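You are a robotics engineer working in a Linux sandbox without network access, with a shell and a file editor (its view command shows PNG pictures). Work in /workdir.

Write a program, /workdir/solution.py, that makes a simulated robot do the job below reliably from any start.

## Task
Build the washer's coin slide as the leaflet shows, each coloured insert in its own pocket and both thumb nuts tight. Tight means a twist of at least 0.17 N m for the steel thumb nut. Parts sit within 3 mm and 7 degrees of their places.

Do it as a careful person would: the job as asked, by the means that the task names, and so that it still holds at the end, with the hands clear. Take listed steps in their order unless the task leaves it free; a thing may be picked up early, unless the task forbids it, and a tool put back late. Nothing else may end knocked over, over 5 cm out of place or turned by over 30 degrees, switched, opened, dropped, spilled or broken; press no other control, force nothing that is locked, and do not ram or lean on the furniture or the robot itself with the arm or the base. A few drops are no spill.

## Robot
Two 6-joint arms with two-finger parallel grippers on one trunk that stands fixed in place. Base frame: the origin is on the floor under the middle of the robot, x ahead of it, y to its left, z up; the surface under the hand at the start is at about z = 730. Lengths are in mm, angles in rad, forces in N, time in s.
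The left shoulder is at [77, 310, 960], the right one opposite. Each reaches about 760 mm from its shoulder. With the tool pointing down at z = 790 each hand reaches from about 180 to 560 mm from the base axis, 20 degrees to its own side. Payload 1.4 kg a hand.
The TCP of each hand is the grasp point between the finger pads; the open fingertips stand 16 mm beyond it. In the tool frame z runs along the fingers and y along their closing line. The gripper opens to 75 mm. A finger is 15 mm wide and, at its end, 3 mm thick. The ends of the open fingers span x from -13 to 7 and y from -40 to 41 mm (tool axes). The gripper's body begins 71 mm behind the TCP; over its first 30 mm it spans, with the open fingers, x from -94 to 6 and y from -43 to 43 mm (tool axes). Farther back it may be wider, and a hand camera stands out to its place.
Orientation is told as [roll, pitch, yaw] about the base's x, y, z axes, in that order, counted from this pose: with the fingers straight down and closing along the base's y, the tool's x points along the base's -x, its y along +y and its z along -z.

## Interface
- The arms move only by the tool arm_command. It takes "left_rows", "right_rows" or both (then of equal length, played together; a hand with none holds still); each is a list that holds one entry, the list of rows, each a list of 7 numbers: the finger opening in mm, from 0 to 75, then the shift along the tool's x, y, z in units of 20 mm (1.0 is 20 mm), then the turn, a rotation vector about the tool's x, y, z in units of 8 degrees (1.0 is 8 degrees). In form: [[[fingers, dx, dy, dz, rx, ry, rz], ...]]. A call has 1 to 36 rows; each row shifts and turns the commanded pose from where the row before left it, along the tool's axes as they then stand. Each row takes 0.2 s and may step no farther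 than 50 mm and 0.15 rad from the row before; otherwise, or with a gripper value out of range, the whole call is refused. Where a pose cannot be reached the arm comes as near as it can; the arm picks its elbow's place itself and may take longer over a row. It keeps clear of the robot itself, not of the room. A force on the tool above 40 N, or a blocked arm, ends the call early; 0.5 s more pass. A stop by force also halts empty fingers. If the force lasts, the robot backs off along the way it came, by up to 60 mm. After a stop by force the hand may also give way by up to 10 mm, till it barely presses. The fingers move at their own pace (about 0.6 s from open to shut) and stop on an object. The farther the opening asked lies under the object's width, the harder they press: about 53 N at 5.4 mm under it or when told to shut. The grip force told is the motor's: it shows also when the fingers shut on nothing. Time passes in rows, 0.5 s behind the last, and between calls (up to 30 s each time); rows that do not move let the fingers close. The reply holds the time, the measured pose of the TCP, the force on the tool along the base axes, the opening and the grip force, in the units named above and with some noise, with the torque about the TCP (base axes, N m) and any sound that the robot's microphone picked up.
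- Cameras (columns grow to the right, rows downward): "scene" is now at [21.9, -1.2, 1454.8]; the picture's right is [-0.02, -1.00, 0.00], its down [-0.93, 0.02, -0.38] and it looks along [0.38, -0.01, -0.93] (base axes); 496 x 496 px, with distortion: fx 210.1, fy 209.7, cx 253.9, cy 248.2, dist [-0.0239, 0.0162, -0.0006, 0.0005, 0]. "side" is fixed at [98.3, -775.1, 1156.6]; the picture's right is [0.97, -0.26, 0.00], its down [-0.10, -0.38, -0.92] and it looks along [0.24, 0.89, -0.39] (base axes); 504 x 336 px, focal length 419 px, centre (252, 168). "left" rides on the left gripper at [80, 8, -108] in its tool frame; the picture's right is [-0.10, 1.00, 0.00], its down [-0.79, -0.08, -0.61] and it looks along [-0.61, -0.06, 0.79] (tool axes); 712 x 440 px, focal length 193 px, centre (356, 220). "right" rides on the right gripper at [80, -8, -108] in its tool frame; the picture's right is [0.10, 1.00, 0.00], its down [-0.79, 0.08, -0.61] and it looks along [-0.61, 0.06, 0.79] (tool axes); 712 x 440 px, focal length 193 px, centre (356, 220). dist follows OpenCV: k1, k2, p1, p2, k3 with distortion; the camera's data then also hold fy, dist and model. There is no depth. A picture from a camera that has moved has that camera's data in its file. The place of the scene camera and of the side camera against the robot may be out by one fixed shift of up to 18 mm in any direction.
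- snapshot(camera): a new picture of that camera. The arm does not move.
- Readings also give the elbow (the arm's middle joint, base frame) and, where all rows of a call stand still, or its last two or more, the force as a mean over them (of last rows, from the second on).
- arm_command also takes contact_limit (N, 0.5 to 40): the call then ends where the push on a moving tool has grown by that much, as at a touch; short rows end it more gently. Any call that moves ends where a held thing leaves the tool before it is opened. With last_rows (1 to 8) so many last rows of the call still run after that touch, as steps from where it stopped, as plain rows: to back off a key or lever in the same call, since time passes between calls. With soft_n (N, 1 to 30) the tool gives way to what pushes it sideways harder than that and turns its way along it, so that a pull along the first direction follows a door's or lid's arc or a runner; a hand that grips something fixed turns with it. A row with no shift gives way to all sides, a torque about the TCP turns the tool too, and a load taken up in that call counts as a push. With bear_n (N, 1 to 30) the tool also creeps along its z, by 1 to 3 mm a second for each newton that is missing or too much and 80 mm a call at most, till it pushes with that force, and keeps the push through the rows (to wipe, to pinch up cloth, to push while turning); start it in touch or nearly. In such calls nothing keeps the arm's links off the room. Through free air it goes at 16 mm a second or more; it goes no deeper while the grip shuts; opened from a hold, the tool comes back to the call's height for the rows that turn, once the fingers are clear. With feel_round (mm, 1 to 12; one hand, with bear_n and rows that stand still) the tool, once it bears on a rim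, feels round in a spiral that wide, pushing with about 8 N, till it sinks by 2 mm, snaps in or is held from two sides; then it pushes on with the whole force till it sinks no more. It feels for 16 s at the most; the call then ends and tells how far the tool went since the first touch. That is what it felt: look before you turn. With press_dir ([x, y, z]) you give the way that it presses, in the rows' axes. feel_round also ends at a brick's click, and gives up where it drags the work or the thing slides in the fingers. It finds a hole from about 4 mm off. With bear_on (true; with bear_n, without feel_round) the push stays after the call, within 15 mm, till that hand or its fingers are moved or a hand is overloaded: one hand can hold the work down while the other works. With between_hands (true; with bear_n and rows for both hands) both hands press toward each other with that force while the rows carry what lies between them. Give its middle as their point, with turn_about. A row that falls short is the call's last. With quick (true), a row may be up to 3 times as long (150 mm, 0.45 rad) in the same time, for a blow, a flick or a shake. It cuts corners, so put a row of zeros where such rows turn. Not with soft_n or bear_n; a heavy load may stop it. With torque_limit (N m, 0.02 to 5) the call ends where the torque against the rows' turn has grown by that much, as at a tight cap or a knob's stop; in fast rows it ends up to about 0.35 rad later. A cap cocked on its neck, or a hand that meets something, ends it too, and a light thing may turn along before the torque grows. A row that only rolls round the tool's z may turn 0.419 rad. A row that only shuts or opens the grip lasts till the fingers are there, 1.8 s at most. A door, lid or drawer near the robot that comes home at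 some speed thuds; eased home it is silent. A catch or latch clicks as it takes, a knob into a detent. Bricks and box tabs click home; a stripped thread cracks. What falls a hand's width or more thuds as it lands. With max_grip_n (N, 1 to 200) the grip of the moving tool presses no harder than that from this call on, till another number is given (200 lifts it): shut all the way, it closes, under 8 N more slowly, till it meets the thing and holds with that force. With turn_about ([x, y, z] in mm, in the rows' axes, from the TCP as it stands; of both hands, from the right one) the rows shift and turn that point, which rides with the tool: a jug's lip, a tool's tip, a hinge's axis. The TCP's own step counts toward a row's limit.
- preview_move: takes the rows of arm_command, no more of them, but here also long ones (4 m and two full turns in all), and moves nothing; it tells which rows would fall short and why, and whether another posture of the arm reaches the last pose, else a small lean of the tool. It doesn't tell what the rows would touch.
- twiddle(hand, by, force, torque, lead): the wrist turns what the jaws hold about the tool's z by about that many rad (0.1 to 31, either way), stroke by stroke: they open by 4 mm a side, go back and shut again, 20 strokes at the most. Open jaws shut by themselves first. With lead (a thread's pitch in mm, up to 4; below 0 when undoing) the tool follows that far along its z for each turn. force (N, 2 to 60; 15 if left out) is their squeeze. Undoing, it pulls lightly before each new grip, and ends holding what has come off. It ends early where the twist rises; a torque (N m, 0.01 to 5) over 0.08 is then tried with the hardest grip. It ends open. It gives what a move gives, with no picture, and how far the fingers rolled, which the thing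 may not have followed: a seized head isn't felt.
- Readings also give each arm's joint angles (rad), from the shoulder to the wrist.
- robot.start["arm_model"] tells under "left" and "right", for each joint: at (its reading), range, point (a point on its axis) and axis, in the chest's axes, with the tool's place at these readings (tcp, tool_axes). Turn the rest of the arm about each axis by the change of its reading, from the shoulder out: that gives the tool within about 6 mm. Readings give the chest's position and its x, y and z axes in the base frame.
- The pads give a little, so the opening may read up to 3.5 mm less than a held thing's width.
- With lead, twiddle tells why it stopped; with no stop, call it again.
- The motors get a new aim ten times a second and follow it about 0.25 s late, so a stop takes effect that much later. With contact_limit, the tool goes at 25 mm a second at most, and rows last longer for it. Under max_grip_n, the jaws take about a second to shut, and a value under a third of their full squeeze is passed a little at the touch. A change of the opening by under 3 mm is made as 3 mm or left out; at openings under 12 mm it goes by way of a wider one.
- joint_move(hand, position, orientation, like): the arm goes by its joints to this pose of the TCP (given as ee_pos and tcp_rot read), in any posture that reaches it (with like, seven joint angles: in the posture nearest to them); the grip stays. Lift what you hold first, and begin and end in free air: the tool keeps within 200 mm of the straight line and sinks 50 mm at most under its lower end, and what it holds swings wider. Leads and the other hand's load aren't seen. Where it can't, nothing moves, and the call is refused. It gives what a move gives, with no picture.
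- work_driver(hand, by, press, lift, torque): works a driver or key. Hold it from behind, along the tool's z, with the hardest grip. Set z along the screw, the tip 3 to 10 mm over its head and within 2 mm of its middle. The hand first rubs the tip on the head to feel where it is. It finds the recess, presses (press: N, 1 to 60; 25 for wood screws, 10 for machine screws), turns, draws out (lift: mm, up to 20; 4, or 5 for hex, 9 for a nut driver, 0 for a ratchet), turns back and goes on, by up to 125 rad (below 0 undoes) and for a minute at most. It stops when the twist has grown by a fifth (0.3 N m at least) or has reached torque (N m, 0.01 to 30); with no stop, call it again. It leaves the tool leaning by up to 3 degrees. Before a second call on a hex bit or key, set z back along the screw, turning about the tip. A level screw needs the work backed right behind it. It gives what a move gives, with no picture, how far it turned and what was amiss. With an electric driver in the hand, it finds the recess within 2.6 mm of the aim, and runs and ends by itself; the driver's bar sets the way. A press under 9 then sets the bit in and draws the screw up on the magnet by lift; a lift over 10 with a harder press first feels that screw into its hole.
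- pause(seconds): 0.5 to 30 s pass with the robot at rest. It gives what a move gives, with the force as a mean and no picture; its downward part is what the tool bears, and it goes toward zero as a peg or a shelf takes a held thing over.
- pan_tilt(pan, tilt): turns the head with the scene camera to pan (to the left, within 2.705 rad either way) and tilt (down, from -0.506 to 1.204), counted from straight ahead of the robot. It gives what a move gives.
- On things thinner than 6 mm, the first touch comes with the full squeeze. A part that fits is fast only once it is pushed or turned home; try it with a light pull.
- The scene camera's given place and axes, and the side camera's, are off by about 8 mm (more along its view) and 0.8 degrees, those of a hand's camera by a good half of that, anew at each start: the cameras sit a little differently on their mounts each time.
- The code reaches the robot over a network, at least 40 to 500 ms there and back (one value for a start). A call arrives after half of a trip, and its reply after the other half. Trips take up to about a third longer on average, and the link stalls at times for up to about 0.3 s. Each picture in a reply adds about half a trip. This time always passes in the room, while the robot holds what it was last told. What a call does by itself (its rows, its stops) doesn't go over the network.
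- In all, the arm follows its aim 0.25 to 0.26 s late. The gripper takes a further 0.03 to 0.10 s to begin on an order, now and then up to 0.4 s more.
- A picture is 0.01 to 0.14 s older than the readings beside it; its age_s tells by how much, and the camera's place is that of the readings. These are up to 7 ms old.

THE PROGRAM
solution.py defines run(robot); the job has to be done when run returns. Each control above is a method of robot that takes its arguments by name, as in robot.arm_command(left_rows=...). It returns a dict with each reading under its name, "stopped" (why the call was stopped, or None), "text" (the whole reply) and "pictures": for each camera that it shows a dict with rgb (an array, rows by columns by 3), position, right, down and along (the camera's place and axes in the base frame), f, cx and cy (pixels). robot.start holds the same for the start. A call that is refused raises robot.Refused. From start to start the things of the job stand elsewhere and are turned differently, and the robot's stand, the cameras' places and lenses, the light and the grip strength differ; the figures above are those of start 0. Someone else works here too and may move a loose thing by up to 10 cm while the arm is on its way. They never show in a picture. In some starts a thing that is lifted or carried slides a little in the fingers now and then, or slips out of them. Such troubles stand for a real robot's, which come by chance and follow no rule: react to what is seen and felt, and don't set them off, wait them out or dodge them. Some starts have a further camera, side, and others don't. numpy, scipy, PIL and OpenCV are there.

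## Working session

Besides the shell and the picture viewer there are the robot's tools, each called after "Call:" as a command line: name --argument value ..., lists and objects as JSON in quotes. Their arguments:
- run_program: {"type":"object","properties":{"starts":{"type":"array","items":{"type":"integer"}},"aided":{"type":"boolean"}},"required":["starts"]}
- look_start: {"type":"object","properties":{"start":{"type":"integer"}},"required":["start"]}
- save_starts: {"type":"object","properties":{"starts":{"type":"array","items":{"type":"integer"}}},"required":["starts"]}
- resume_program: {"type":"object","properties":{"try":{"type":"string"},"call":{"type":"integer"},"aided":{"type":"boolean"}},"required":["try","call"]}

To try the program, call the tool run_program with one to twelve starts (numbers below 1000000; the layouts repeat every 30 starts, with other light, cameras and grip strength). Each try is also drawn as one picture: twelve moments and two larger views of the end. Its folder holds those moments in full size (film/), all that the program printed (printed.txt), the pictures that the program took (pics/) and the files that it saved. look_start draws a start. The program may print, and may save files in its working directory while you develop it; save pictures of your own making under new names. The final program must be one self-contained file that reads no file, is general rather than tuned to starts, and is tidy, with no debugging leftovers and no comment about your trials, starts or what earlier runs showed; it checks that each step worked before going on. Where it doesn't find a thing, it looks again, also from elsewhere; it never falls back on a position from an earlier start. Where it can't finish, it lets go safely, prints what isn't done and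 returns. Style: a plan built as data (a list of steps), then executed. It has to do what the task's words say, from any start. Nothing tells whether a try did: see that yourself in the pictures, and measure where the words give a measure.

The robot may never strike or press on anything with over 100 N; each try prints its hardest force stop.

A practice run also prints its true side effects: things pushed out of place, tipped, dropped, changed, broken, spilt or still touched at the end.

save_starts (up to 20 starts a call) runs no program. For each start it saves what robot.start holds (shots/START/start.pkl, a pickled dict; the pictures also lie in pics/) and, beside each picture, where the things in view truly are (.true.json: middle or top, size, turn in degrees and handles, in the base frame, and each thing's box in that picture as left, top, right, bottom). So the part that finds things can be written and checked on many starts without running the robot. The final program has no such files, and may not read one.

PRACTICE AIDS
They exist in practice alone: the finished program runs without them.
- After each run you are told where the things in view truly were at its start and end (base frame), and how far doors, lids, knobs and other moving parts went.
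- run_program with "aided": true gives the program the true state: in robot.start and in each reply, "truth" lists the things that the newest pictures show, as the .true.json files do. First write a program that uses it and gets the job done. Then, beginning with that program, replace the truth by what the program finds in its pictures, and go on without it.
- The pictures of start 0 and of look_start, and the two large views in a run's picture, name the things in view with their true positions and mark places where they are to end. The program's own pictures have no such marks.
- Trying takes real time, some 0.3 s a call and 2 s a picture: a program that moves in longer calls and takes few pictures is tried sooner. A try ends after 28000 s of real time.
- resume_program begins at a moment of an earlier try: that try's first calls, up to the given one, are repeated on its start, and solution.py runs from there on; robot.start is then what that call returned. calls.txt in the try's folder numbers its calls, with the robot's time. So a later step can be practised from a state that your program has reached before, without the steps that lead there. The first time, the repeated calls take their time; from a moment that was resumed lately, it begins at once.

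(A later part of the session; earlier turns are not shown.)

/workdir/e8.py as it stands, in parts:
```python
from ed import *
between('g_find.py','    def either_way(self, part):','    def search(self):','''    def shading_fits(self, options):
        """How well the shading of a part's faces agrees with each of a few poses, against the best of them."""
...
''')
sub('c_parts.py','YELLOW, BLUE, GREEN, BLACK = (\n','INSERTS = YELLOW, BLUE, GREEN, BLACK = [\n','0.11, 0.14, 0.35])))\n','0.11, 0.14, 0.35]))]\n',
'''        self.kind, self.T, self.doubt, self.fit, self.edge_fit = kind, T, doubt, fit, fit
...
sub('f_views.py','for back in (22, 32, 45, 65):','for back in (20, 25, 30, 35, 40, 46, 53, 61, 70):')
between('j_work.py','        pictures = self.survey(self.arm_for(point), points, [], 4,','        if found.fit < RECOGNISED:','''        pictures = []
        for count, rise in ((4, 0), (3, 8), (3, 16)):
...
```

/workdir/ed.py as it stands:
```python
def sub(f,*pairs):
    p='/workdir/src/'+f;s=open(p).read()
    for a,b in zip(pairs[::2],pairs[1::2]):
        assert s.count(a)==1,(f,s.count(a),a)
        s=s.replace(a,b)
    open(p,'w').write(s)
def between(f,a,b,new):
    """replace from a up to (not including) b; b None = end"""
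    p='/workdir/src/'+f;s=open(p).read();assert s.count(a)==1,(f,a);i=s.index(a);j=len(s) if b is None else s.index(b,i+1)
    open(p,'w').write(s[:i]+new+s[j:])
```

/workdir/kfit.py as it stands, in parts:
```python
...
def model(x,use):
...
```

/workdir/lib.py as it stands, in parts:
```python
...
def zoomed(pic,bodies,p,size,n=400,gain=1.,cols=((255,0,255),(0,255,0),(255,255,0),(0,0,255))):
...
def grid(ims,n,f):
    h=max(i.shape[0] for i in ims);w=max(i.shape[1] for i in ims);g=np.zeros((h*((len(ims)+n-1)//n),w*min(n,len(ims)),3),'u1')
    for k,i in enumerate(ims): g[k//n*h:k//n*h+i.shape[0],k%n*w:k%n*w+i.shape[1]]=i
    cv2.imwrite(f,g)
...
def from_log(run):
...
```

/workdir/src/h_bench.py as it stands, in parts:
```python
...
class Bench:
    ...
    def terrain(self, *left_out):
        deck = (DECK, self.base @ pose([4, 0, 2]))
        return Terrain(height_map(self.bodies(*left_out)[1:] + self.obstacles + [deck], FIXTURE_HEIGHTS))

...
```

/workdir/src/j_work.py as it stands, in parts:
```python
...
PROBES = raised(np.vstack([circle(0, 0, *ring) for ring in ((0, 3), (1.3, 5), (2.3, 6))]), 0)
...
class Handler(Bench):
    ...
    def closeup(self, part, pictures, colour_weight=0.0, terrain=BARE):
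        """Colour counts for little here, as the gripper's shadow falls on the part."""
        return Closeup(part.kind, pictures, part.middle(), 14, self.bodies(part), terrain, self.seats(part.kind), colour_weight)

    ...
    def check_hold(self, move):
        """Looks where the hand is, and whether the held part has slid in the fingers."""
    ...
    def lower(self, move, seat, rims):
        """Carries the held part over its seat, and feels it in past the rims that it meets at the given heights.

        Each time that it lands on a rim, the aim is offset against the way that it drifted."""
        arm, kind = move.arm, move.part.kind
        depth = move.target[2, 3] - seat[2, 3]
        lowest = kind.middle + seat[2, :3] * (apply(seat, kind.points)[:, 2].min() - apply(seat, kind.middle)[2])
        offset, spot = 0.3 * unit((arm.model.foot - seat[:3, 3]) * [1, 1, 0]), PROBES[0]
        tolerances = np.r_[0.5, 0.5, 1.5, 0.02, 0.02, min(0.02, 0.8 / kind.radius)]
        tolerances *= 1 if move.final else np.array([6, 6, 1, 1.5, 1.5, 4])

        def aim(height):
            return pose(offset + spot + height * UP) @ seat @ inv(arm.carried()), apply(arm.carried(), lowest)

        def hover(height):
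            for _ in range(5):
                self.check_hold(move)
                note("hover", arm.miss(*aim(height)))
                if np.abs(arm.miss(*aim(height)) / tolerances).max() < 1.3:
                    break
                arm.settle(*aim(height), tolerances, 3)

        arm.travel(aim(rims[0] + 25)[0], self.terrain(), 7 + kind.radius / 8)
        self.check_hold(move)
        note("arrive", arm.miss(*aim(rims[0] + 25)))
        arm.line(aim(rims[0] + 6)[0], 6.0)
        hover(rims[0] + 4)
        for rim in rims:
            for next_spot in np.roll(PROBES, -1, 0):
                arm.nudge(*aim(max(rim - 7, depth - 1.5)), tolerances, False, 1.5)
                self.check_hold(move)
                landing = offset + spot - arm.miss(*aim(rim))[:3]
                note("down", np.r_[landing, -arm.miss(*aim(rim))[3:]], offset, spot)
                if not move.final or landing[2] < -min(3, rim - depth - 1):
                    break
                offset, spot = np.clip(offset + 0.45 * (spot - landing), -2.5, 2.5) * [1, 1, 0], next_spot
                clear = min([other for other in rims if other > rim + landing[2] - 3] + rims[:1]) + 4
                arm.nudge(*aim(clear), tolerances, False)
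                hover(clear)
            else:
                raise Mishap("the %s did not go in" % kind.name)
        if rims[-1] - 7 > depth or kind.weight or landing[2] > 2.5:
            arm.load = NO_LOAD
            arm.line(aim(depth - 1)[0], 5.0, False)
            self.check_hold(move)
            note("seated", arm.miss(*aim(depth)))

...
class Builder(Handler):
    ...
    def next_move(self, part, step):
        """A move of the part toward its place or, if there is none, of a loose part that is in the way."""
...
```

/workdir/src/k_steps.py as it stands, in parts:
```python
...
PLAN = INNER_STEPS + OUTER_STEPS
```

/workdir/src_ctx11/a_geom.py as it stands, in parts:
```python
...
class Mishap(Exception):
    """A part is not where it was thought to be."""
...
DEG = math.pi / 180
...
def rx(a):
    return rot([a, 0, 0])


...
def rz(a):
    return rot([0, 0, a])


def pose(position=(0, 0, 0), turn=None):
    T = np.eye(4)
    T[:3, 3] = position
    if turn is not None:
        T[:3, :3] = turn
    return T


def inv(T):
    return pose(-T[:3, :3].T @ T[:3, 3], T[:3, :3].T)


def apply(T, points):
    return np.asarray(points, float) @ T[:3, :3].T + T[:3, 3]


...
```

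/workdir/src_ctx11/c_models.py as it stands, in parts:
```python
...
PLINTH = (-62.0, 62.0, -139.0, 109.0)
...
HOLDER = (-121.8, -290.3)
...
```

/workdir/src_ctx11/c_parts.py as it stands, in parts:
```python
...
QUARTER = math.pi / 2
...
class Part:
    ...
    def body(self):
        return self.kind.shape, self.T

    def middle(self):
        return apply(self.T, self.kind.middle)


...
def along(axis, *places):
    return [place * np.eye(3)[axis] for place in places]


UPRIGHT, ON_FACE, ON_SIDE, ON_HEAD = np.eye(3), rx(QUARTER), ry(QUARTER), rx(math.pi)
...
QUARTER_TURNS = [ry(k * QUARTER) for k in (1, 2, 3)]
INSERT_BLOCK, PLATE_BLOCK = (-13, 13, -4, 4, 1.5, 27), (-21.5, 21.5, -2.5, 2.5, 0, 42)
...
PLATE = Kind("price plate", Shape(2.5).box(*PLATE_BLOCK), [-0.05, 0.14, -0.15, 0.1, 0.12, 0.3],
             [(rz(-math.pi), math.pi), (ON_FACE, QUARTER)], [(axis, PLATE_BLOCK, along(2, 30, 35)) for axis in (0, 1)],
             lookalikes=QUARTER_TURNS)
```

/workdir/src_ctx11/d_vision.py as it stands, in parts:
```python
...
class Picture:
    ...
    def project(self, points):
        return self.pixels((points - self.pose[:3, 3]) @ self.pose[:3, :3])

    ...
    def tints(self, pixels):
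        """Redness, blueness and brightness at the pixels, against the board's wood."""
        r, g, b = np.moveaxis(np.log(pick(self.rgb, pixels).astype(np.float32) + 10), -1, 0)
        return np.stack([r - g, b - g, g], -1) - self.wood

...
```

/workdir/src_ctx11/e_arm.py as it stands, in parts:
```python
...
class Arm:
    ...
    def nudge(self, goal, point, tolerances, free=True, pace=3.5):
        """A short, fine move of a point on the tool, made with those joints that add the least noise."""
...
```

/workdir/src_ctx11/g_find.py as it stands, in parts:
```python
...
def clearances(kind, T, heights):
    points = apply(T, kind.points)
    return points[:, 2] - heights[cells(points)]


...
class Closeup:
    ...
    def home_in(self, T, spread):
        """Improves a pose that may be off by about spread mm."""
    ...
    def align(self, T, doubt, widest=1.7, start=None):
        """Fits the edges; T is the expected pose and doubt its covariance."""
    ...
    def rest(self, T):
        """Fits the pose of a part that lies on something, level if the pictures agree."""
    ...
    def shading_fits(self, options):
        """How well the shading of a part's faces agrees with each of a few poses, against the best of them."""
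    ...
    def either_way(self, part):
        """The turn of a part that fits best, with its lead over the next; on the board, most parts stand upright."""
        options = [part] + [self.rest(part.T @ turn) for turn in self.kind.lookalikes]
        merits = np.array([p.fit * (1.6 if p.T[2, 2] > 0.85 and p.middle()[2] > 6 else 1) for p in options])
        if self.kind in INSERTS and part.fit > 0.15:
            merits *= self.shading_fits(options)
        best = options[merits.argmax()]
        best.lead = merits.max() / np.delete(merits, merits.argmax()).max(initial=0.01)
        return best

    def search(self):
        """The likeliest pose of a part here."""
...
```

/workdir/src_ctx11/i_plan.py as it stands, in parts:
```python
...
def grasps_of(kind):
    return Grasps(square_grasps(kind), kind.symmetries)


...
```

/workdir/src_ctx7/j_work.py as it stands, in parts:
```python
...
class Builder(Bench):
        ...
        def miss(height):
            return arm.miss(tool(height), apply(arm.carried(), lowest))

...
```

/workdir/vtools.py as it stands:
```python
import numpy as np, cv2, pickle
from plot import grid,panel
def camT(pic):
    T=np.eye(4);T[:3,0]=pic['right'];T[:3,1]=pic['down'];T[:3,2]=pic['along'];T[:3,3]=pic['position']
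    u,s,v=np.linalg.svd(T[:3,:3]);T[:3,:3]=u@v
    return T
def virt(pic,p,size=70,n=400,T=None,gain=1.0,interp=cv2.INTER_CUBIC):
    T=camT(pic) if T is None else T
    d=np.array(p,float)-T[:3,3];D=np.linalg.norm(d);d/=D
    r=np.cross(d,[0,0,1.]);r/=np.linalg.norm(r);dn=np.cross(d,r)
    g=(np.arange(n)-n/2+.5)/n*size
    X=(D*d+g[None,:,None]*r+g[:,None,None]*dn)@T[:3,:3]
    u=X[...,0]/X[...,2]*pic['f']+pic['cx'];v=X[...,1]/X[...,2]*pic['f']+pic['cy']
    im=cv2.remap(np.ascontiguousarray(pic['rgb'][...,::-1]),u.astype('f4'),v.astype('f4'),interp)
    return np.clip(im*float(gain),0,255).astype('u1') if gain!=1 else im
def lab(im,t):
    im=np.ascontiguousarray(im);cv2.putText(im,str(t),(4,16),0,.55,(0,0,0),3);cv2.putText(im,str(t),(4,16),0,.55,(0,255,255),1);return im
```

```bash
cd /workdir && cat ed.py lib.py t75.py exp_a.py mk.sh
```

```text
def sub(f,*pairs):
    p='/workdir/src/'+f;s=open(p).read()
    for a,b in zip(pairs[::2],pairs[1::2]):
        assert s.count(a)==1,(f,s.count(a),a)
        s=s.replace(a,b)
    open(p,'w').write(s)
def between(f,a,b,new):
    """replace from a up to (not including) b; b None = end"""
    p='/workdir/src/'+f;s=open(p).read();assert s.count(a)==1,(f,a);i=s.index(a);j=len(s) if b is None else s.index(b,i+1)
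    open(p,'w').write(s[:i]+new+s[j:])
import glob,pickle,json,time,sys,os
for f in sorted(glob.glob('/workdir/src/[a-w]_*.py')): exec(compile(open(f).read(),f,'exec'))
from vtools import lab,grid,panel
np.set_printoptions(precision=2,suppress=True,linewidth=200)
def truth0(s): return json.load(open(glob.glob(f'/workdir/shots/{s}/pics/*scene*.true.json')[0]))['things']
def true_fixture(th):
    p=[t for t in th if t['name']=='price plate'][0];R=rz((p['yaw']+90)*DEG)
    return pose(np.r_[p['centre'][:2],740]-R@[*HOLDER,0],R)
def zoomed(pic,bodies,p,size,n=400,gain=1.,cols=((255,0,255),(0,255,0),(255,255,0),(0,0,255))):
    T=pic.pose;d=np.array(p,float)-T[:3,3];D=np.linalg.norm(d);d/=D;r=unit(np.cross(d,[0,0,1.]));dn=np.cross(d,r)
    g=(np.arange(n)-n/2+.5)/n*size;X=T[:3,3]+D*d+g[None,:,None]*r+g[:,None,None]*dn
    im=np.ascontiguousarray(np.clip(pick(pic.rgb,pic.project(X),cv2.INTER_CUBIC)[...,::-1]*gain,0,255).astype('u1'))
    for k,(s,F) in enumerate(bodies):
        Y=apply(F,Outline(pic,s,F,[b for j,b in enumerate(bodies) if j!=k]).rows[:,:3])-T[:3,3]
        for a,b in np.c_[Y@r,Y@dn]/np.maximum(Y@d,1)[:,None]*D/size*n+n/2-.5:
            if 0<a<n and 0<b<n: cv2.circle(im,(int(a*8),int(b*8)),8,cols[k%len(cols)],-1,cv2.LINE_AA,3)
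    return im
def whole(pic,bodies,s=1.):
    im=np.ascontiguousarray(pic.rgb[...,::-1]).copy();im[pic.free==0]=im[pic.free==0]//2+60;im=cv2.resize(im,None,fx=s,fy=s,interpolation=cv2.INTER_CUBIC)
    for sh,F in bodies:
        for a,b in (pic.project(apply(F,Outline(pic,sh,F).rows[:,:3]))+.5)*s-.5: cv2.circle(im,(int(a*8),int(b*8)),4,(255,0,255),-1,cv2.LINE_AA,3)
    return im
def load_pics(d):
    out={}
    for h,v in d['pics'].items():
        out[h]=[]
        for x in v: p=Picture.__new__(Picture);p.__dict__.update(x);p.thin_edges=None;out[h].append(p)
    return out
def load_bench(run):
    d=pickle.load(open(f'/workdir/runs/{run}/log.pkl','rb'));b=Bench.__new__(Bench);b.parts=[];b.obstacles=UNEXPLORED;b.active=None;b.pictures=[];b.arms=[]
    for x in d['pics']: p=Picture.__new__(Picture);p.__dict__.update(x);b.pictures.append(p)
    for x in d['models']:
        m=Calibration.__new__(Calibration);m.__dict__.update(x);a=Arm.__new__(Arm);a.model=m;a.hand=m.hand;a.load=NO_LOAD;a.held=None;a.failures=[];a.usual_fit=.6;m.local=HOME;a.q=np.array([.3,0,1.7,1.2,1.5,0]);b.arms.append(a)
    return b
def prep(b):
    for k,p in enumerate(b.pictures):
        p.wood=np.zeros(3);p.__dict__.pop('tints',None);p.number=getattr(p,'number',k)
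    pts=spots(BOARD,12,0);pts=pts[~inside(pts,PLINTH,-10)]
    for a in b.arms:
        P=[p for p in b.pictures if p.hand==a.hand]
        if isinstance(a.model.sightings,list):
            old=a.model.sightings;a.model.sightings={p.number:x for p in P for x in old if x[0] is p.stance}
        w=np.median(np.vstack([p.tints(p.project(pts)[p.shows(p.project(pts))]) for p in P]),0)
        for p in P: p.wood=w
        a.wood=w
    return b
KINDS={'coin carrier':CARRIER,'guide roller':ROLLER,'return spring':SPRING,'ratchet bar':RATCHET,'yellow coin insert':YELLOW,'black blank insert':BLACK,'blue coin insert':BLUE,'green coin insert':GREEN,'chute cover':COVER,'price plate':PLATE}
def true_parts(s):
    th=truth0(s);B=true_fixture(th)
    return [(KINDS[t['name']],apply(inv(B),t['centre']),t['yaw']*DEG-math.atan2(B[1,0],B[0,0]),t['tilt']) for t in th]
def grid(ims,n,f):
    h=max(i.shape[0] for i in ims);w=max(i.shape[1] for i in ims);g=np.zeros((h*((len(ims)+n-1)//n),w*min(n,len(ims)),3),'u1')
    for k,i in enumerate(ims): g[k//n*h:k//n*h+i.shape[0],k%n*w:k%n*w+i.shape[1]]=i
    cv2.imwrite(f,g)
def ready(run):
    """bench with second-pass poses, leaflet; cached"""
    b=prep(load_bench(run));f=f'/workdir/runs/{run}/ready.pkl'
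    if os.path.exists(f):
        d=pickle.load(open(f,'rb'))
        for p,T in zip(b.pictures,d['poses']): p.pose=T
        for a,m in zip(b.arms,d['models']): a.model.__dict__.update(m)
    else:
        for a in b.arms:
            for p in b.pictures:
                if p.hand==a.hand: b.localise(a,p)
        d=dict(poses=[p.pose for p in b.pictures],L=locate_leaflet(b.pictures),models=[a.model.__dict__ for a in b.arms]);pickle.dump(d,open(f,'wb'))
    for p in b.pictures: p.__dict__.pop('hues',None)
    b.obstacles=[(LEAFLET,d['L'])];b.printed=[raised(rectangle(*l[:4]),l[4]) for l in LABELS]+[apply(d['L'],LEAFLET.solids[0][1]),apply(inv(b.arms[0].model.board),DECK.solids[0][1]),raised(rectangle(-600,TABLE[0],-900,900),TABLE_Z)];b.L=d['L'];b.base=pose(sum(a.model.errors[:3] for a in b.arms)*[1/3,1/2,0])@inv(b.arms[0].model.board);b.plan=PLAN;b.phantoms=[]
    return b
RUNS=sorted([os.path.basename(r) for r in glob.glob('/workdir/runs/014_*')+glob.glob('/workdir/runs/017_*')+glob.glob('/workdir/runs/018_*')+glob.glob('/workdir/runs/019_*')],key=lambda r:int(r.split('start')[1]))
def pmap(f,xs):
    from multiprocessing import Pool
    cv2.setNumThreads(1)
    with Pool(2) as P: return P.map(f,xs,1)
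BYNAME={k.name:k for k in list(KINDS.values())+[NUT]}
def with_found(run):
    b=ready(run);b.parts=[Part(BYNAME[n],T,None,f) for n,T,f,_ in pickle.load(open(f'/workdir/runs/{run}/found.pkl','rb'))['parts']];return b
def runof(s): return [r for r in RUNS if r.endswith('start%d'%s)][-1]
RUNS=[r for r in RUNS if r[:3] in('014','017')]
def load_log(run):
    d=pickle.load(open(f'/workdir/runs/{run}/log.pkl','rb'));P={}
    for n,x in d['pics'].items():
        p=Picture.__new__(Picture);p.__dict__.update(x);p.rgb=cv2.imdecode(x['rgb'],-1);p.free=cv2.imdecode(x['free'],-1);P[n]=p
    d['P']=P;return d
WANT=[COVER,CARRIER,PLATE,BLUE,GREEN,SPRING,SPRING,YELLOW,YELLOW,RATCHET,BLACK,BLACK]+[ROLLER]*4+[NUT,NUT]
def synthetic(s):
    """bench from truth with ideal arms"""
    B=true_fixture(truth0(s));b=Bench.__new__(Bench);b.parts=[];b.active=None;b.pictures=[];b.arms=[];b.base=inv(B);b.plan=PLAN;b.phantoms=[]
    b.obstacles=[(LEAFLET,pose([170,0,0]))]
    for h in SIDE:
        a=Arm.__new__(Arm);a.model=Calibration(h,B);a.hand=h;a.load=NO_LOAD;a.held=None;a.failures=[];a.q=np.array([.3,0,1.7,1.2,1.5,0]);b.arms.append(a)
    for k,c,yaw,tl in true_parts(s):
        R=UPRIGHT if tl<45 else ON_HEAD if tl>135 else ON_SIDE if k.is_round else ON_FACE
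        if k is SPRING: R=ON_SIDE
        T=pose(c,rz(yaw)@R)@pose(-k.middle);T[2,3]-=clearances(k,T,BARE.supports).min()
        b.parts.append(Part(k,T,None,.5))
    return b
def from_log(run):
    d=load_log(run);b=Builder.__new__(Builder);b.active=None;b.pictures=[d['P'][n] for n in d['survey']];b.arms=[];b.plan=PLAN;b.phantoms=[];b.printed=d['printed'];b.d=d
    for x in d['models']:
        m=Calibration.__new__(Calibration);m.__dict__.update(x);a=Arm.__new__(Arm);a.model=m;a.hand=m.hand;a.load=NO_LOAD;a.held=None;a.failures=[];a.usual_fit=.6;m.local=HOME;a.q=np.array([.3,0,1.7,1.2,1.5,0]);b.arms.append(a)
    b.base=pose(sum(a.model.errors[:3] for a in b.arms)*[1/3,1/2,0])@inv(b.arms[0].model.board)
    b.obstacles=[(LEAFLET,T) for T in d['obstacles']];b.parts=[]
    for n,T,f,done in d['parts']:
        p=Part(BYNAME[n],T,None,f);b.parts.append(p)
        if done: p.built_in=min((s for s in PLAN if s.kind is p.kind),key=lambda s:np.linalg.norm(apply(s.goal(b.parts),p.kind.middle)-p.middle()))
    return b
from lib import *
b=from_log('027_start37');p=[p for p in b.parts if p.kind is RATCHET][0];terr=b.terrain(p);g=grasps_of(RATCHET)
print(p.T.round(2),[apply(inv(a.model.base),p.middle()).round() for a in b.arms],b.arms[1].model.offsets.round(3))
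V=g.variants.reshape(-1,4,4);W=np.tile(g.widths,len(g.variants));C=np.tile(g.costs,len(g.variants));T=p.T@V;arm=b.arms[1]
def margin(h,T,op): return ([m for m in range(0,41) if meets_body(h,T[None],op,m)[0]]+[99])[0]
cam=gripper_points(0,arm.hand)[len(gripper_points(0)):]
for t,w,c in zip(T,W,C):
    if t[2,2]>-.2 or abs(t[2,1])>.55: continue
    q,room=arm.model.reach(t)
    d=max(terr.depth(t[None],gripper_points(w+2*gap))[0] for gap in (.5,NARROW_GAP))
    m=margin('right',forward('right',q),w+6.4)
    if d<2.5 and room>0 and m>3: print(w,'c%.1f'%c,t[:3,2].round(2),t[:3,0].round(2),'tip',apply(t,[0,0,16.]).round(1),'depth %.1f room %.2f margin %d cam %.1f'%(d,room,m,terr.depth(t[None],cam)[0]))

_run=run
def run(robot):
    import traceback
    robot=Spy(robot);SPY.append(robot);t0=time.process_time();t1=time.time();B=[]
    _explore,_carry,_choose=Builder.explore,Builder.carry_out,Builder.choose
    def explore(b):
        B.append(b);_explore(b);note('missing',[k.name for k in b.missing()],'leaflet',b.obstacles[0][1][:3,3])
        for p in b.parts: note('found',p.kind.name,p.fit,p.middle(),p.T[2,:3],[],p)
        if 'EXTRA' in globals(): EXTRA(b)
    def choose(b,s):
        if time.time()-t1>CAP or sum('MISHAP' in n for n in NOTES)>MAXMIS: raise Unfinished('dev cap')
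        return _choose(b,s)
    def carry(b,s):
        try: _carry(b,s)
        except Unfinished as e:
            note('UNFINISHED',e);raise
        note('TIME',s.kind.name,round(time.time()-t1),round(time.process_time()-t0),round(max(a.reply['t'] for a in b.arms)))
    Builder.explore,Builder.carry_out,Builder.choose=explore,carry,choose
    if not TIGHTEN: Screwing.tighten=lambda s,t:None
    for l in (INNER_STEPS,OUTER_STEPS): l[:]=[s for s in l if PLAN.index(s) in STEPS]
    _complete=Builder.complete;Builder.complete=lambda b,steps:steps and _complete(b,steps)
    try: _run(robot)
    except Exception: note(traceback.format_exc()[-1200:]);print(NOTES[-1][-300:])
    dump(B[0])
    print('cpu',round(time.process_time()-t0),'real',round(time.time()-t1),'mishaps',[n for n in NOTES if 'MISHAP' in n])
#!/bin/bash
cd /workdir; cat src/[a-w]_*.py src/x_dev.py "$@" > solution.py; python -m py_compile solution.py
```

```bash
cd /workdir && cat > /tmp/e.py <<'E'
from ed import *
between('j_work.py','''        for rim in rims:
            for next_spot''','''        if rims[-1] - 7 > depth''','''        ahead, untried = rims, list(PROBES[1:])
        while ahead:
            rim = ahead[0]
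            arm.nudge(*aim(max(rim - 7, depth - 1.5)), tolerances, False, 1.5)
            self.check_hold(move)
            landing = offset + spot - arm.miss(*aim(rim))[:3]
            note("down", np.r_[landing, -arm.miss(*aim(rim))[3:]], offset, spot)
            if not move.final or landing[2] < -min(3, rim - depth - 1):
                ahead = ahead[1:]
            elif untried:
                offset, spot = np.clip(offset + 0.45 * (spot - landing), -2.5, 2.5) * [1, 1, 0], untried.pop(0)
                ahead = [other for other in rims if other < rim + landing[2] + 6]
                arm.nudge(*aim(ahead[0] + 4), tolerances, False)
                hover(ahead[0] + 4)
            else:
                raise Mishap("the %s did not go in" % kind.name)
''')
sub('j_work.py','''        Each time that it lands on a rim, the aim is offset against the way that it drifted."""''',
'''        Each time that it lands on a rim, the next spot is tried, offset against the way that the part drifted."""''')
E
python /tmp/e.py; export OMP_NUM_THREADS=1 OPENBLAS_NUM_THREADS=1; cat > t82.py <<'E'
from lib import *
note=lambda *a:None
b=from_log('028_start33');p=[p for p in b.parts if p.kind is PLATE][0];terr=b.terrain(p);g=grasps_of(PLATE)
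print(p.T.round(2),p.middle(),[apply(inv(a.model.base),p.middle()).round() for a in b.arms],PLINTH)
P=b.d['P']
grid([zoomed(P[n],[p.body()],p.middle(),130,400) for n in (500,501,502,503)]+[zoomed(P[n],[],[-36,44,55],100,400) for n in (383,384,385,386)],4,'v/a.png')
E
python t82.py; sed -n 939,957p runs/028_start33/notes.txt | cut -c1-150
```

```text
[[  0.    -0.25   0.97 -91.74]
 [  1.     0.    -0.    47.98]
 [ -0.     0.97   0.25   2.02]
 [  0.     0.     0.     1.  ]] [-71.43  47.91   7.34] [array([449.,  47., 744.]), array([458.,  49., 745.])] (-62.0, 62.0, -139.0, 109.0)
960 MOVE price plate right [-36 44 55] False True 6.88 43.00 [-0.71 -0.00 -0.71] [0.71 0.00 -0.71]
964   track 0.74 0.74 [-0.8 -0.2 0.2|0.0 -0.4 -0.3]
964 refit price plate 0.74 [-0.56 -0.24 0.07] #395(0.51) T[1 -0 -0.7] tilt90
964 over [-2.3 -3.8 -1.5|-0.6 0.2 0.0]
967   track 0.33 0.41 [1.5 -0.6 -0.1|0.8 2.5 -1.1]
967 refit price plate 0.33 [0.08 -0.20 0.49] #396(0.52) T[-1 -0 5.8] tilt116
967 at [-1.5 -3.4 -4.7|-0.3 1.2 0.1]
970   track 0.24 0.48 [-6.6 -0.9 -2.4|-0.3 -0.7 2.8]
970 refit price plate 0.48 [-6.59 -0.87 -2.38] #397(0.54) T[-28 5 -44.8] tilt105
970 at [-6.7 -3.9 -3.5|-1.4 -1.4 2.3]
973   track 0.46 0.46 [0.1 0.2 -0.2|0.1 -0.1 -1.1]
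973 refit price plate 0.46 [0.12 0.10 -0.14] #398(0.55) T[-28 5 -44.6] tilt105
973 at [0.7 0.6 -0.6|1.2 -2.7 0.2]
976   track 0.47 0.51 [1.2 -2.1 -0.3|0.1 -0.1 0.0]
976 refit price plate 0.47 [0.38 0.16 -0.07] #399(0.54) T[-29 4 -44.6] tilt105
976 at [0.4 0.9 -1.1|0.9 -2.5 0.7]
979 width 0.00 43.00 0.20
979 MISHAP the fingers missed the price plate
990 inspect price plate 0.47 0.06 lead 1.02 [3.59 -1.17 0.17] [0.00 1.00 -0.00] [-0.17 0.98 -0.05] #401(0.68) #402(0.66) #403(0.64) #404(0.65) T[-32 6
```

View /workdir/v/a.png

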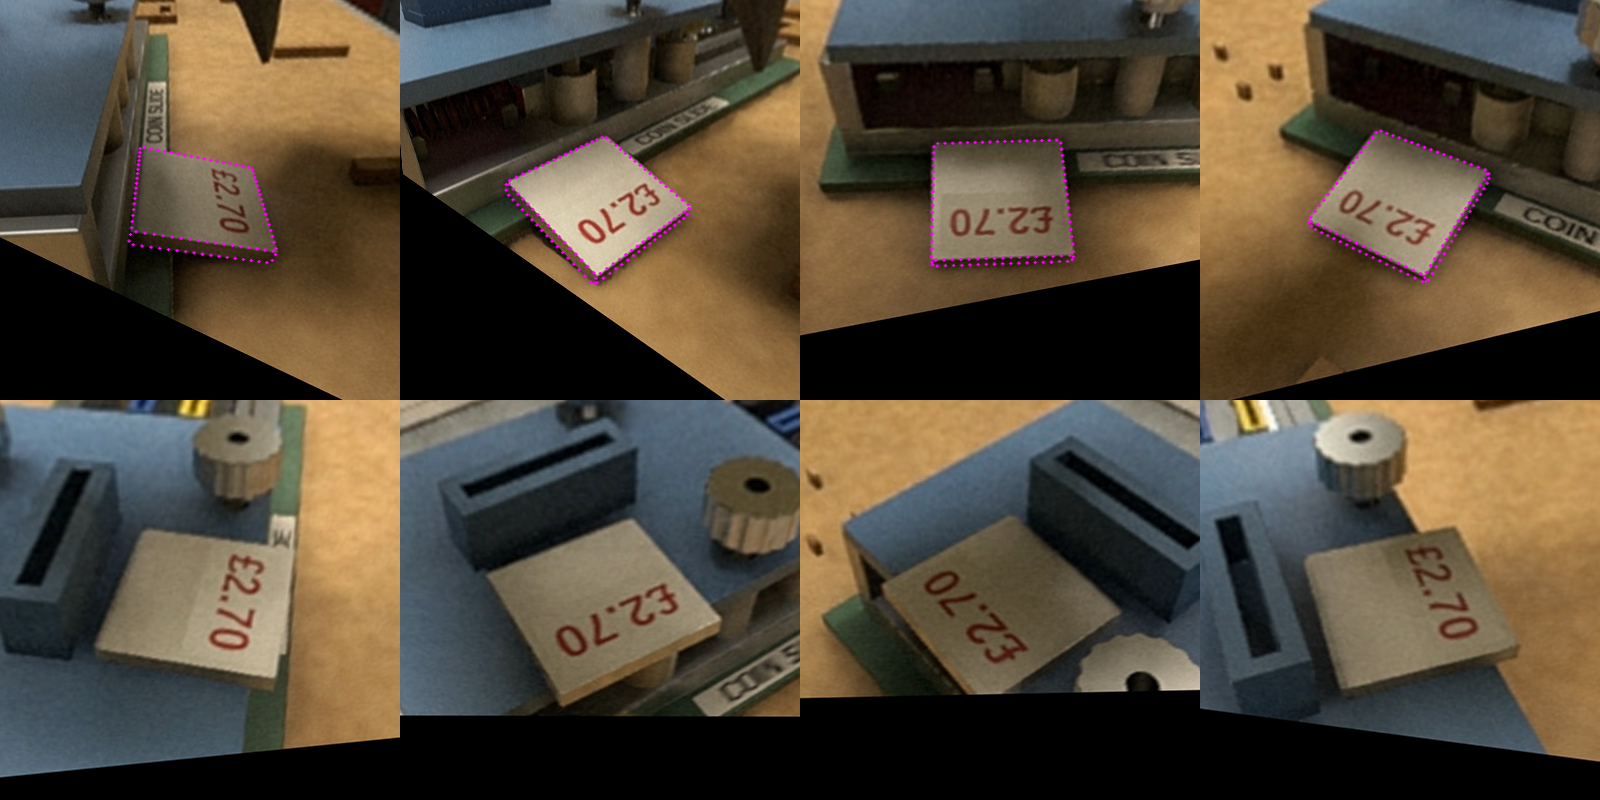

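```bash
cd /workdir && cat > /tmp/e.py <<'E'
from ed import *
sub('c_parts.py','''             [(rz(-math.pi), math.pi), (ON_FACE, QUARTER)], [(axis, PLATE_BLOCK, along(2, 30, 35)) for axis in (0, 1)],
             lookalikes=QUARTER_TURNS)''','''             [(rz(-math.pi), math.pi), (ON_FACE, QUARTER)],
             [(1, PLATE_BLOCK, along(2, 30, 35)), (0, PLATE_BLOCK, along(2, 30, 35, 12)), (2, PLATE_BLOCK, along(2, 21))],
             lookalikes=QUARTER_TURNS)
PRICE_LETTERING = np.array(list(product(range(-16, 17), [0], range(28, 37))))''')
sub('g_find.py','''            merits *= self.shading_fits(options)
''','''            merits *= self.shading_fits(options)
        if self.kind is PLATE:
            lettering = np.array([apply(p.T, PRICE_LETTERING) for p in options])
            merits *= np.exp(8 * np.mean([cut.tints(cut.project(lettering))[..., 0] for cut in self.cuts], (0, 2)))
''')
E
python /tmp/e.py; export OMP_NUM_THREADS=1 OPENBLAS_NUM_THREADS=1; cat > t82.py <<'E'
from lib import *
import lib
lib.note=lambda *a:None
b=from_log('028_start33');p=[p for p in b.parts if p.kind is PLATE][0]
P=b.d['P'];S={n:T for w,n,k,T in b.d['seen'] if k=='price plate'}
def insp(ns,T):
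    p.T=T;c=b.closeup(p,[P[n] for n in ns],0.15,b.terrain(p))
    o=c.rest(p.T),c.rest(c.home_in(p.T,2.0)),c.search()
    f=c.either_way(max(o,key=lambda p:p.fit));print([round(x.fit,2) for x in o],f.fit,f.lead,f.middle(),f.T[:3,2]);p.T=f.T
for ns in ([326,327,328],[383,384,385,386],[500,501,502,503]):
    insp(ns,S[ns[0]])
    t=time.time();m=b.next_move(p,PLAN[-1]);print(' ',m.arm.hand,m.cost,m.final,m.width,(p.T@m.grasp)[2,:3],(m.target@m.grasp)[2,:3],m.target[:3,2],time.time()-t)
for run,ns in (('028_start60',[389,390]),('027_start39',[347,348]),('026_start28',[310,311]),('028_start43',[386,387,388])):
    b=from_log(run);p=[p for p in b.parts if p.kind is PLATE][0];P=b.d['P'];p.built_in=None
    insp(ns,pose([*HOLDER,0],rz(math.pi)))
E
python t82.py
```

```text
[np.float64(0.19), np.float64(0.3), np.float64(0.33)] 0.32667916522555135 1.2526445206234815 [-122.52 -290.88   21.02] [ 0. -0.  1.]
  right 1.5235982183800187 True 43.0 [-0.61  0.   -0.79] [-0.61  0.   -0.79] [-0. -0.  1.] 0.42195606231689453
[np.float64(0.49), np.float64(0.49), np.float64(0.43)] 0.4947972574903262 2.0066443140646277 [-36.44  44.37  54.77] [-1.    0.06  0.  ]
  left 7.231940307373732 False 43.0 [-0.7  -0.   -0.71] [ 0.71 -0.   -0.71] [0. 0. 1.] 4.15557336807251
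[np.float64(0.58), np.float64(0.58), np.float64(0.39)] 0.5826528252185479 2.45302355588146 [-71.4   47.87   7.27] [-0.97  0.   -0.25]Traceback (most recent call last):
  File "/workdir/t82.py", line 12, in <module>
    t=time.time();m=b.next_move(p,PLAN[-1]);print(' ',m.arm.hand,m.cost,m.final,m.width,(p.T@m.grasp)[2,:3],(m.target@m.grasp)[2,:3],m.target[:3,2],time.time()-t)
                    ~~~~~~~~~~~^^^^^^^^^^^^
  File "/workdir/src/j_work.py", line 368, in next_move
    raise Mishap("there is no way to take the " + part.kind.name)
lib.Mishap: there is no way to take the price plate
```

```bash
cd /workdir && cat src/c_models.py | sed -n 1,168p
```

```text
# ---------------------------------------------------------------- the work place
# The work frame has its origin on the board, midway between the two studs; x points away from the robot.

BOARD_HEIGHT, DECK_TOP = 740.0, 851.0
TABLE_Z, FLOOR_Z = -10.0, 20.0
BOARD = (-230.0, 110.0, -355.0, 305.0)
TABLE = (-257.0, 460.0, -620.0, 580.0)
PLINTH = (-62.0, 62.0, -139.0, 109.0)
HOUSING = (-49.0, 49.0, -126.0, 100.6)
PINS = [(38.6, 30.0), (38.6, -30.0), (-38.6, 30.0), (-38.6, -30.0)]
STUDS = [(40.0, 0.0), (-40.0, 0.0)]
PILLAR_TOP, STUD_TOP = 46.2, 63.5
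HOLDER = (-121.8, -290.3)
LABELS = [(-225.1, -211.0, -85.2, 35.0, 0.0), (-60.3, -51.0, -50.2, 20.1, 7.9)]


def fixture_shape():
    """The board with its wooden rests, and the housing on its green plinth."""
    shape = Shape(6.0).box(*BOARD, TABLE_Z, 0).rim(*LABELS[0])
    shape.spacing = 3.5
    for y in (-210.2, -290.2):
        shape.box(-69.6, 49.8, y - 18.8, y + 18.8, 0, 7.8)
        for x in (-60, -10, 40):
            shape.rim(x - 4.8, x + 4.8, y - 13.8, y + 13.8, 7.8)
    x, y = HOLDER
    for side in (-1, 1):
        shape.box(*sorted((x + side * 3.1, x + side * 9.1)), y - 28.1, y + 28.1, 0, 11.6)
        shape.box(x - 3.1, x + 3.1, *sorted((y + side * 22.1, y + side * 28.1)), 0, 11.6, edges=("high",))
    for x0, x1, y in ((-195, -105, 141.8), (-195, -105, 239.8), (-200, -133.2, 33.0), (-200, -133.2, -107.1)):
        shape.box(x0, x1, y - 3.8, y + 3.8, 0, 7.6)
    shape.box(*PLINTH, 0, 7.9).rim(*LABELS[1]).box(*HOUSING, 7.9, FLOOR_Z)
    shape.box(-49, 49, 92.4, 100.6, FLOOR_Z, 46.0).box(-6.2, 6.2, 21.7, 33.3, FLOOR_Z, 28.8)
    for side in (-1, 1):
        shape.box(*sorted((side * 30.4, side * 36.6)), -126.0, -51.4, FLOOR_Z, 29.0)
    shape.spacing = 2.5
    for x, y in PINS:
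        shape.post(x, y, 2.9, FLOOR_Z, 45.0)
    for x, y in STUDS:
        shape.post(x, y, 6.85, FLOOR_Z, PILLAR_TOP).post(x, y, 2.9, PILLAR_TOP, STUD_TOP)
    for x, y in product((-29.1, -9.2, 9.2, 29.1), (52.0, 86.1)):
        shape.box(x - 1.3, x + 1.3, y - 3, y + 3, FLOOR_Z, 27.0)
    for x, y in product((-44.0, -24.0), (143.0, 177.0, 228.0, 262.0)):
        shape.box(x - 1.3, x + 1.3, y - 3, y + 3, 0, 7.3)
    return shape


FIXTURE = fixture_shape()

# ---------------------------------------------------------------- the gripper

# Along a finger: z, x of its back edge, x of its front face, thickness.
FINGER = np.array([[16, -5.0, 5.9, 2.7], [12, -9.2, 5.8, 3.5], [4, -16.3, 6.0, 4.9], [-6, -23.7, 5.5, 7.0],
                   [-18, -36.0, 6.2, 10.2], [-32, -57.0, 6.2, 16.2], [-44, -77.0, 6.0, 21.7],
                   [-54, -92.0, 7.0, 24.2], [-71, -94.0, 7.0, 25.0]])
FULL_OPENING = 75.0
CAMERA_MOUNT = {"left": pose([80.92, 8.28, -107.58], rot([-0.4969, -0.5476, 1.6012])),
                "right": pose([79.86, -7.46, -107.56], rot([-0.5341, -0.4838, 1.4144]))}


def finger_section(row, side, opening):
    z, back, front, thickness = row
    return raised(rectangle(back, front, side * opening / 2, side * (opening / 2 + thickness)), z)


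@lru_cache(maxsize=None)
def gripper_shape(opening):
    """What the gripper hides from its camera, with the outline of its fingers as edges."""
    shape = Shape(2.0).box(-94, 10, -48, 48, -101, -60, edges=()).box(-84, -4, -38, 38, -220, -101, edges=())
    for side in (-1, 1):
        sections = [finger_section(row, side, opening) for row in FINGER]
        for low, high in zip(sections, sections[1:]):
            shape.solid(low, high, ())
        outline = [s[2] for s in sections[6::-1]] + [sections[0][1]]
        outline += [s[0] for s in sections[:5]] if opening > 40 else []
        for a, b in zip(outline, outline[1:]):
            shape.line(a, b, unit([1, 0, -1]), unit([1, 0, -1]))
    return shape


@lru_cache(maxsize=None)
def gripper_points(opening, hand=None):
    """Points over the gripper, and over a hand's camera: x, y, z and the level of the terrain that each has to clear."""
    points = []
    for z in (16, 12, 8, 3, -3, -10, -19, -30, -42, -54, -68):
        back, front, thickness = (np.interp(-z, -FINGER[:, 0], FINGER[:, k]) for k in (1, 2, 3))
        level = 0 if z > -15 else 1
        across = np.linspace(back - 1, front + 0.5, 2 + int((front - back) / (7 + 8 * level)))
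        for x, y, side in product(across, (0.8, thickness), (-1, 1)):
            points.append([x, side * (opening / 2 + y), z, level])
    points += [[x, y, z, 2] for x, y, z in product((-94, -69, -44, -19, 6), (-43, -15, 15, 43), (-71, -101))]
    points += [[x, y, z, 2] for (x, y), z in product(circle(-44, 0, 36, 8), (-130, -165, -200))]
    if hand:
        box = apply(CAMERA_MOUNT[hand], list(product((-11, 0, 11), (-11, 0, 11), (-5, -16, -27))))
        points += [[*point, 1] for point in np.vstack([box, np.linspace([-10, 0, -115], box[-2], 8)])]
    return np.array(points)


# ---------------------------------------------------------------- heights, for keeping clear of things

GROUND_CORNER, GROUND_CELLS = np.array([-720.0, -800.0]), (1200, 1600)
SIDE_MARGINS, HEIGHT_MARGINS = (1, 4, 10), np.array([0.8, 3.0, 6.0])


def cells(points):
    i = np.clip((points[..., 0] - GROUND_CORNER[0]).astype(np.int32), 0, GROUND_CELLS[0] - 1)
    return i, np.clip((points[..., 1] - GROUND_CORNER[1]).astype(np.int32), 0, GROUND_CELLS[1] - 1)


def stamp(heights, shape, T):
    """Raises a map of heights (1 mm cells) to the top of the shape."""
    for planes, corners, _, _ in shape.solids:
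        corners, planes = apply(T, corners), planes @ inv(T)
        (i0, j0), (i1, j1) = cells(corners.min(0) - 1), cells(corners.max(0) + 2)
        x = (np.arange(i0, i1) + GROUND_CORNER[0] + 0.5)[:, None].astype(np.float32)
        y = (np.arange(j0, j1) + GROUND_CORNER[1] + 0.5)[None, :].astype(np.float32)
        top, bottom = np.full((i1 - i0, j1 - j0), corners[:, 2].max(), np.float32), corners[:, 2].min()
        for a, b, c, d in planes:
            level = -(a * x + b * y + d - 0.3 * math.hypot(a, b)) / (c if abs(c) > 1e-4 else 1e-4)
            top, bottom = (top, np.maximum(bottom, level)) if c <= -1e-4 else (np.minimum(top, level), bottom)
        patch = heights[i0:i1, j0:j1]
        np.maximum(patch, np.where(top >= bottom, top, TABLE_Z), out=patch, casting="unsafe")
    return heights


def height_map(bodies, start=None):
    heights = np.full(GROUND_CELLS, TABLE_Z, np.float32) if start is None else start.copy()
    for shape, T in bodies:
        stamp(heights, shape, T)
    return heights


class Terrain:
    """A map of heights: as it is, a little shrunk, and widened by a few margins."""

    def __init__(self, heights):
        self.heights, self.supports = heights, cv2.erode(heights, np.ones((3, 3), np.uint8))
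        self.levels = np.stack([cv2.dilate(heights, cv2.getStructuringElement(cv2.MORPH_ELLIPSE, (2 * m + 1,) * 2))
                                for m in SIDE_MARGINS])

    def depth(self, poses, points, wider=0):
        """How far the points, carried by each of the poses, would have to rise to be clear."""
        poses, own = poses.astype(np.float32), points[:, 3].astype(int)
        placed = points[:, :3].astype(np.float32) @ poses[..., :3, :3].swapaxes(-1, -2) + poses[..., None, :3, 3]
        i, j = cells(placed)
        return (self.levels[np.minimum(own + wider, 2), i, j] + HEIGHT_MARGINS[own] - placed[..., 2]).max(-1)


def body_shape():
    """The robot's own deck, mast and shoulders, in the base frame."""
    shape = copy.deepcopy(DECK).box(-160, 60, -70, 70, 700, 1400, edges=())
    for y in (-300, 300):
        shape.box(-20, 95, y - 60, y + 60, DECK_TOP, 940, edges=()).box(-20, 118, y - 65, y + 65, 940, 1000, edges=())
    return shape


def meets_body(hand, tools, opening, margin):
    """Which of the tool poses, given in the base frame, bring the gripper within a margin of the robot's body."""
    points, met = gripper_points(round(opening), hand)[:, :3], tools[:, 0, 3] < 330
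    met[met] = BODY.holds(points @ tools[met, :3, :3].swapaxes(1, 2) + tools[met, None, :3, 3], margin).any(-1)
    return met


DECK = Shape(50.0).box(-160, 155, -445, 445, 790, DECK_TOP, edges=())
BODY = body_shape()
LEAFLET_OUTLINE = np.array([[0, -210, 0], [0, 210, 0], [148.5, 210, 257], [148.5, -210, 257]])
LEAFLET = Shape(50.0).solid(raised(rectangle(-9, 170, -213, 213), TABLE_Z), raised(rectangle(148, 170, -213, 213), 262), ())
```

```bash
cd /workdir && export OMP_NUM_THREADS=1 OPENBLAS_NUM_THREADS=1; cat > t83.py <<'E'
from lib import *
import lib
lib.note=lambda *a:None
for run,ns in (('028_start33',[326,327,328]),('028_start60',[389,390]),('027_start39',[347,348]),('026_start28',[310,311]),('028_start43',[386,387,388]),('028_start40',[298,299])):
    b=from_log(run);p=[p for p in b.parts if p.kind is PLATE][0];P=b.d['P'];p.built_in=None
    p.T=pose([*HOLDER,0],rz(math.pi));c=b.closeup(p,[P[n] for n in ns],0.15,b.terrain(p))
    print(run)
    for a in (0,9,-9,None):
        T=p.T@pose([0,0,5.],rx(a*DEG))@pose([0,0,-5.]) if a is not None else c.home_in(p.T,2.)
        f=c.align(T, np.diag(np.r_[[2.0] * 3, [2.5 / PLATE.radius] * 3] ** 2));r=c.rest(T)
        print('  ',a,'%.2f'%f.fit,f.middle(),f.T[:3,2],'rest %.2f'%r.fit,r.T[:3,2],np.mean(clearances(PLATE,f.T,c.heights)>-2.5))
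E
python t83.py
```

```text
028_start33
   0 -0.11 [-122.03 -290.76   21.93] [ 0.06 -0.    1.  ] rest -0.08 [ 0.06 -0.    1.  ] 0.8832116788321168
   9 -0.12 [-121.79 -288.44   21.12] [0.01 0.2  0.98] rest -0.10 [0. 0. 1.] 0.9416058394160584
   -9 -0.11 [-121.63 -292.59   21.14] [-0.01 -0.16  0.99] rest -0.09 [-0.01 -0.16  0.99] 0.9416058394160584
   None -0.07 [-120.95 -294.31   22.42] [ 0.06 -0.15  0.99] rest -0.06 [ 0.06 -0.15  0.99] 0.9416058394160584
028_start60
   0 -0.04 [-122.08 -289.61   20.92] [-0.02  0.01  1.  ] rest -0.03 [0. 0. 1.] 0.9416058394160584
   9 -0.00 [-121.16 -287.97   21.59] [0.01 0.12 0.99] rest -0.00 [0.01 0.12 0.99] 0.9416058394160584
   -9 -0.06 [-121.91 -293.05   20.83] [-0.03 -0.17  0.98] rest -0.05 [-0.03 -0.17  0.98] 0.9416058394160584
   None 0.01 [-124.45 -290.51   24.63] [0.04 0.01 1.  ] rest 0.01 [0.04 0.01 1.  ] 0.927007299270073
027_start39
   0 -0.13 [-122.25 -290.5    20.24] [ 0.01 -0.01  1.  ] rest -0.10 [ 0.01 -0.01  1.  ] 0.9124087591240876
   9 -0.12 [-121.74 -287.96   20.41] [0.02 0.16 0.99] rest -0.10 [0.02 0.16 0.99] 0.927007299270073
   -9 -0.13 [-122.18 -292.96   20.77] [ 0.04 -0.15  0.99] rest -0.10 [ 0.04 -0.15  0.99] 0.8905109489051095
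   None -0.09 [-127.68 -288.55   18.13] [-0.19 -0.12  0.97] rest -0.05 [-0.19 -0.12  0.97] 0.7226277372262774
026_start28
   0 -0.14 [-121.83 -290.3    21.17] [ 0.02 -0.01  1.  ] rest -0.11 [ 0.02 -0.01  1.  ] 0.9124087591240876
   9 -0.16 [-121.35 -287.95   20.77] [-0.    0.15  0.99] rest -0.14 [-0.    0.15  0.99] 0.9416058394160584
   -9 -0.10 [-121.46 -292.86   20.85] [ 0.02 -0.15  0.99] rest -0.09 [ 0.02 -0.15  0.99] 0.9416058394160584
   None -0.09 [-127.18 -290.68   20.14] [-0.19 -0.    0.98] rest -0.05 [-0.19 -0.    0.98] 0.7737226277372263
028_start43
   0 -0.08 [-122.72 -290.36   21.17] [0.08 0.   1.  ] rest -0.06 [0.08 0.   1.  ] 0.9416058394160584
   9 -0.09 [-122.28 -288.23   21.22] [0.03 0.16 0.99] rest -0.06 [0. 0. 1.] 0.8832116788321168
   -9 -0.07 [-122.72 -292.44   20.53] [ 0.04 -0.17  0.99] rest -0.05 [ 0.04 -0.17  0.99] 0.8832116788321168
   None -0.04 [-123.34 -294.58   21.13] [ 0.08 -0.14  0.99] rest -0.03 [ 0.08 -0.14  0.99] 0.9416058394160584
028_start40
   0 -0.09 [-121.53 -289.6    21.71] [-0.01  0.01  1.  ] rest -0.07 [-0.01  0.01  1.  ] 0.9416058394160584
   9 -0.06 [-121.73 -288.55   20.55] [-0.02  0.16  0.99] rest -0.05 [-0.02  0.16  0.99] 0.9416058394160584
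   -9 -0.07 [-121.47 -292.83   21.23] [-0.02 -0.14  0.99] rest -0.06 [-0.02 -0.14  0.99] 0.9124087591240876
   None 0.00 [-122.01 -295.84   25.18] [-0.05 -0.13  0.99] rest 0.00 [-0.05 -0.13  0.99] 0.9051094890510949
```

```bash
cd /workdir && export OMP_NUM_THREADS=1 OPENBLAS_NUM_THREADS=1; sed -i 's/rz(math.pi))/rz(-math.pi\/2))/' t83.py; python t83.py
```

```text
028_start33
   0 0.35 [-123.6  -290.92   20.68] [0.09 0.   1.  ] rest 0.21 [0.09 0.   1.  ] 0.7883211678832117
   9 0.38 [-123.13 -290.99   20.9 ] [-0.18  0.01  0.98] rest 0.25 [-0.18  0.01  0.98] 0.8321167883211679
   -9 0.28 [-122.21 -290.94   21.04] [0.08 0.03 1.  ] rest 0.20 [0.08 0.03 1.  ] 0.8686131386861314
   None 0.38 [-123.47 -291.04   20.8 ] [-0.15  0.01  0.99] rest 0.30 [-0.15  0.01  0.99] 0.9124087591240876
028_start60
   0 0.18 [-121.65 -289.27   21.58] [-0.02 -0.04  1.  ] rest 0.22 [-0. -0.  1.] 0.9854014598540146
   9 0.45 [-124.51 -290.84   21.35] [-0.15  0.    0.99] rest 0.43 [-0.15  0.    0.99] 1.0
   -9 0.13 [-120.05 -290.4    20.63] [ 0.16 -0.01  0.99] rest 0.12 [ 0.16 -0.01  0.99] 1.0
   None 0.46 [-124.55 -290.66   21.29] [-0.14  0.    0.99] rest 0.43 [-0.14  0.    0.99] 1.0
027_start39
   0 0.27 [-123.64 -289.53   21.76] [ 0.03 -0.01  1.  ] rest 0.18 [ 0.03 -0.01  1.  ] 0.8394160583941606
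   9 0.39 [-124.14 -289.72   21.24] [-0.16 -0.    0.99] rest 0.37 [-0.16 -0.    0.99] 1.0
   -9 0.12 [-120.69 -290.1    21.68] [ 0.13 -0.04  0.99] rest 0.10 [ 0.13 -0.04  0.99] 0.948905109489051
   None 0.39 [-124.13 -289.7    21.15] [-0.15 -0.    0.99] rest 0.37 [-0.15 -0.    0.99] 1.0
026_start28
   0 0.27 [-120.53 -291.17   20.38] [-0.07 -0.02  1.  ] rest 0.45 [ 0. -0.  1.] 0.8029197080291971
   9 0.08 [-123.16 -290.15   18.34] [-0.17 -0.01  0.99] rest 0.04 [-0.17 -0.01  0.99] 0.6861313868613139
   -9 0.45 [-120.12 -291.16   20.94] [ 0.13 -0.    0.99] rest 0.43 [ 0.13 -0.    0.99] 1.0
   None 0.46 [-120.04 -291.17   21.1 ] [ 0.11 -0.    0.99] rest 0.45 [ 0. -0.  1.] 1.0
028_start43
   0 0.40 [-121.15 -290.37   20.41] [ 0.05 -0.    1.  ] rest 0.37 [-0.  0.  1.] 1.0
   9 0.37 [-124.   -290.57   20.67] [0.02 0.01 1.  ] rest 0.27 [0.02 0.01 1.  ] 0.8759124087591241
   -9 0.40 [-120.77 -290.35   20.45] [ 0.05 -0.    1.  ] rest 0.38 [ 0.05 -0.    1.  ] 1.0
   None 0.40 [-121.16 -290.37   20.41] [ 0.05 -0.    1.  ] rest 0.37 [-0.  0.  1.] 1.0
028_start40
   0 0.43 [-121.92 -289.74   21.45] [0. 0. 1.] rest 0.42 [-0. -0.  1.] 1.0
   9 0.14 [-123.43 -290.03   20.94] [-0.18  0.06  0.98] rest 0.10 [-0.18  0.06  0.98] 0.8540145985401459
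   -9 0.13 [-120.59 -290.39   21.24] [0.19 0.01 0.98] rest 0.09 [0.19 0.01 0.98] 0.8394160583941606
   None 0.44 [-122.17 -289.56   21.48] [0.02 0.   1.  ] rest 0.42 [-0. -0.  1.] 1.0
```

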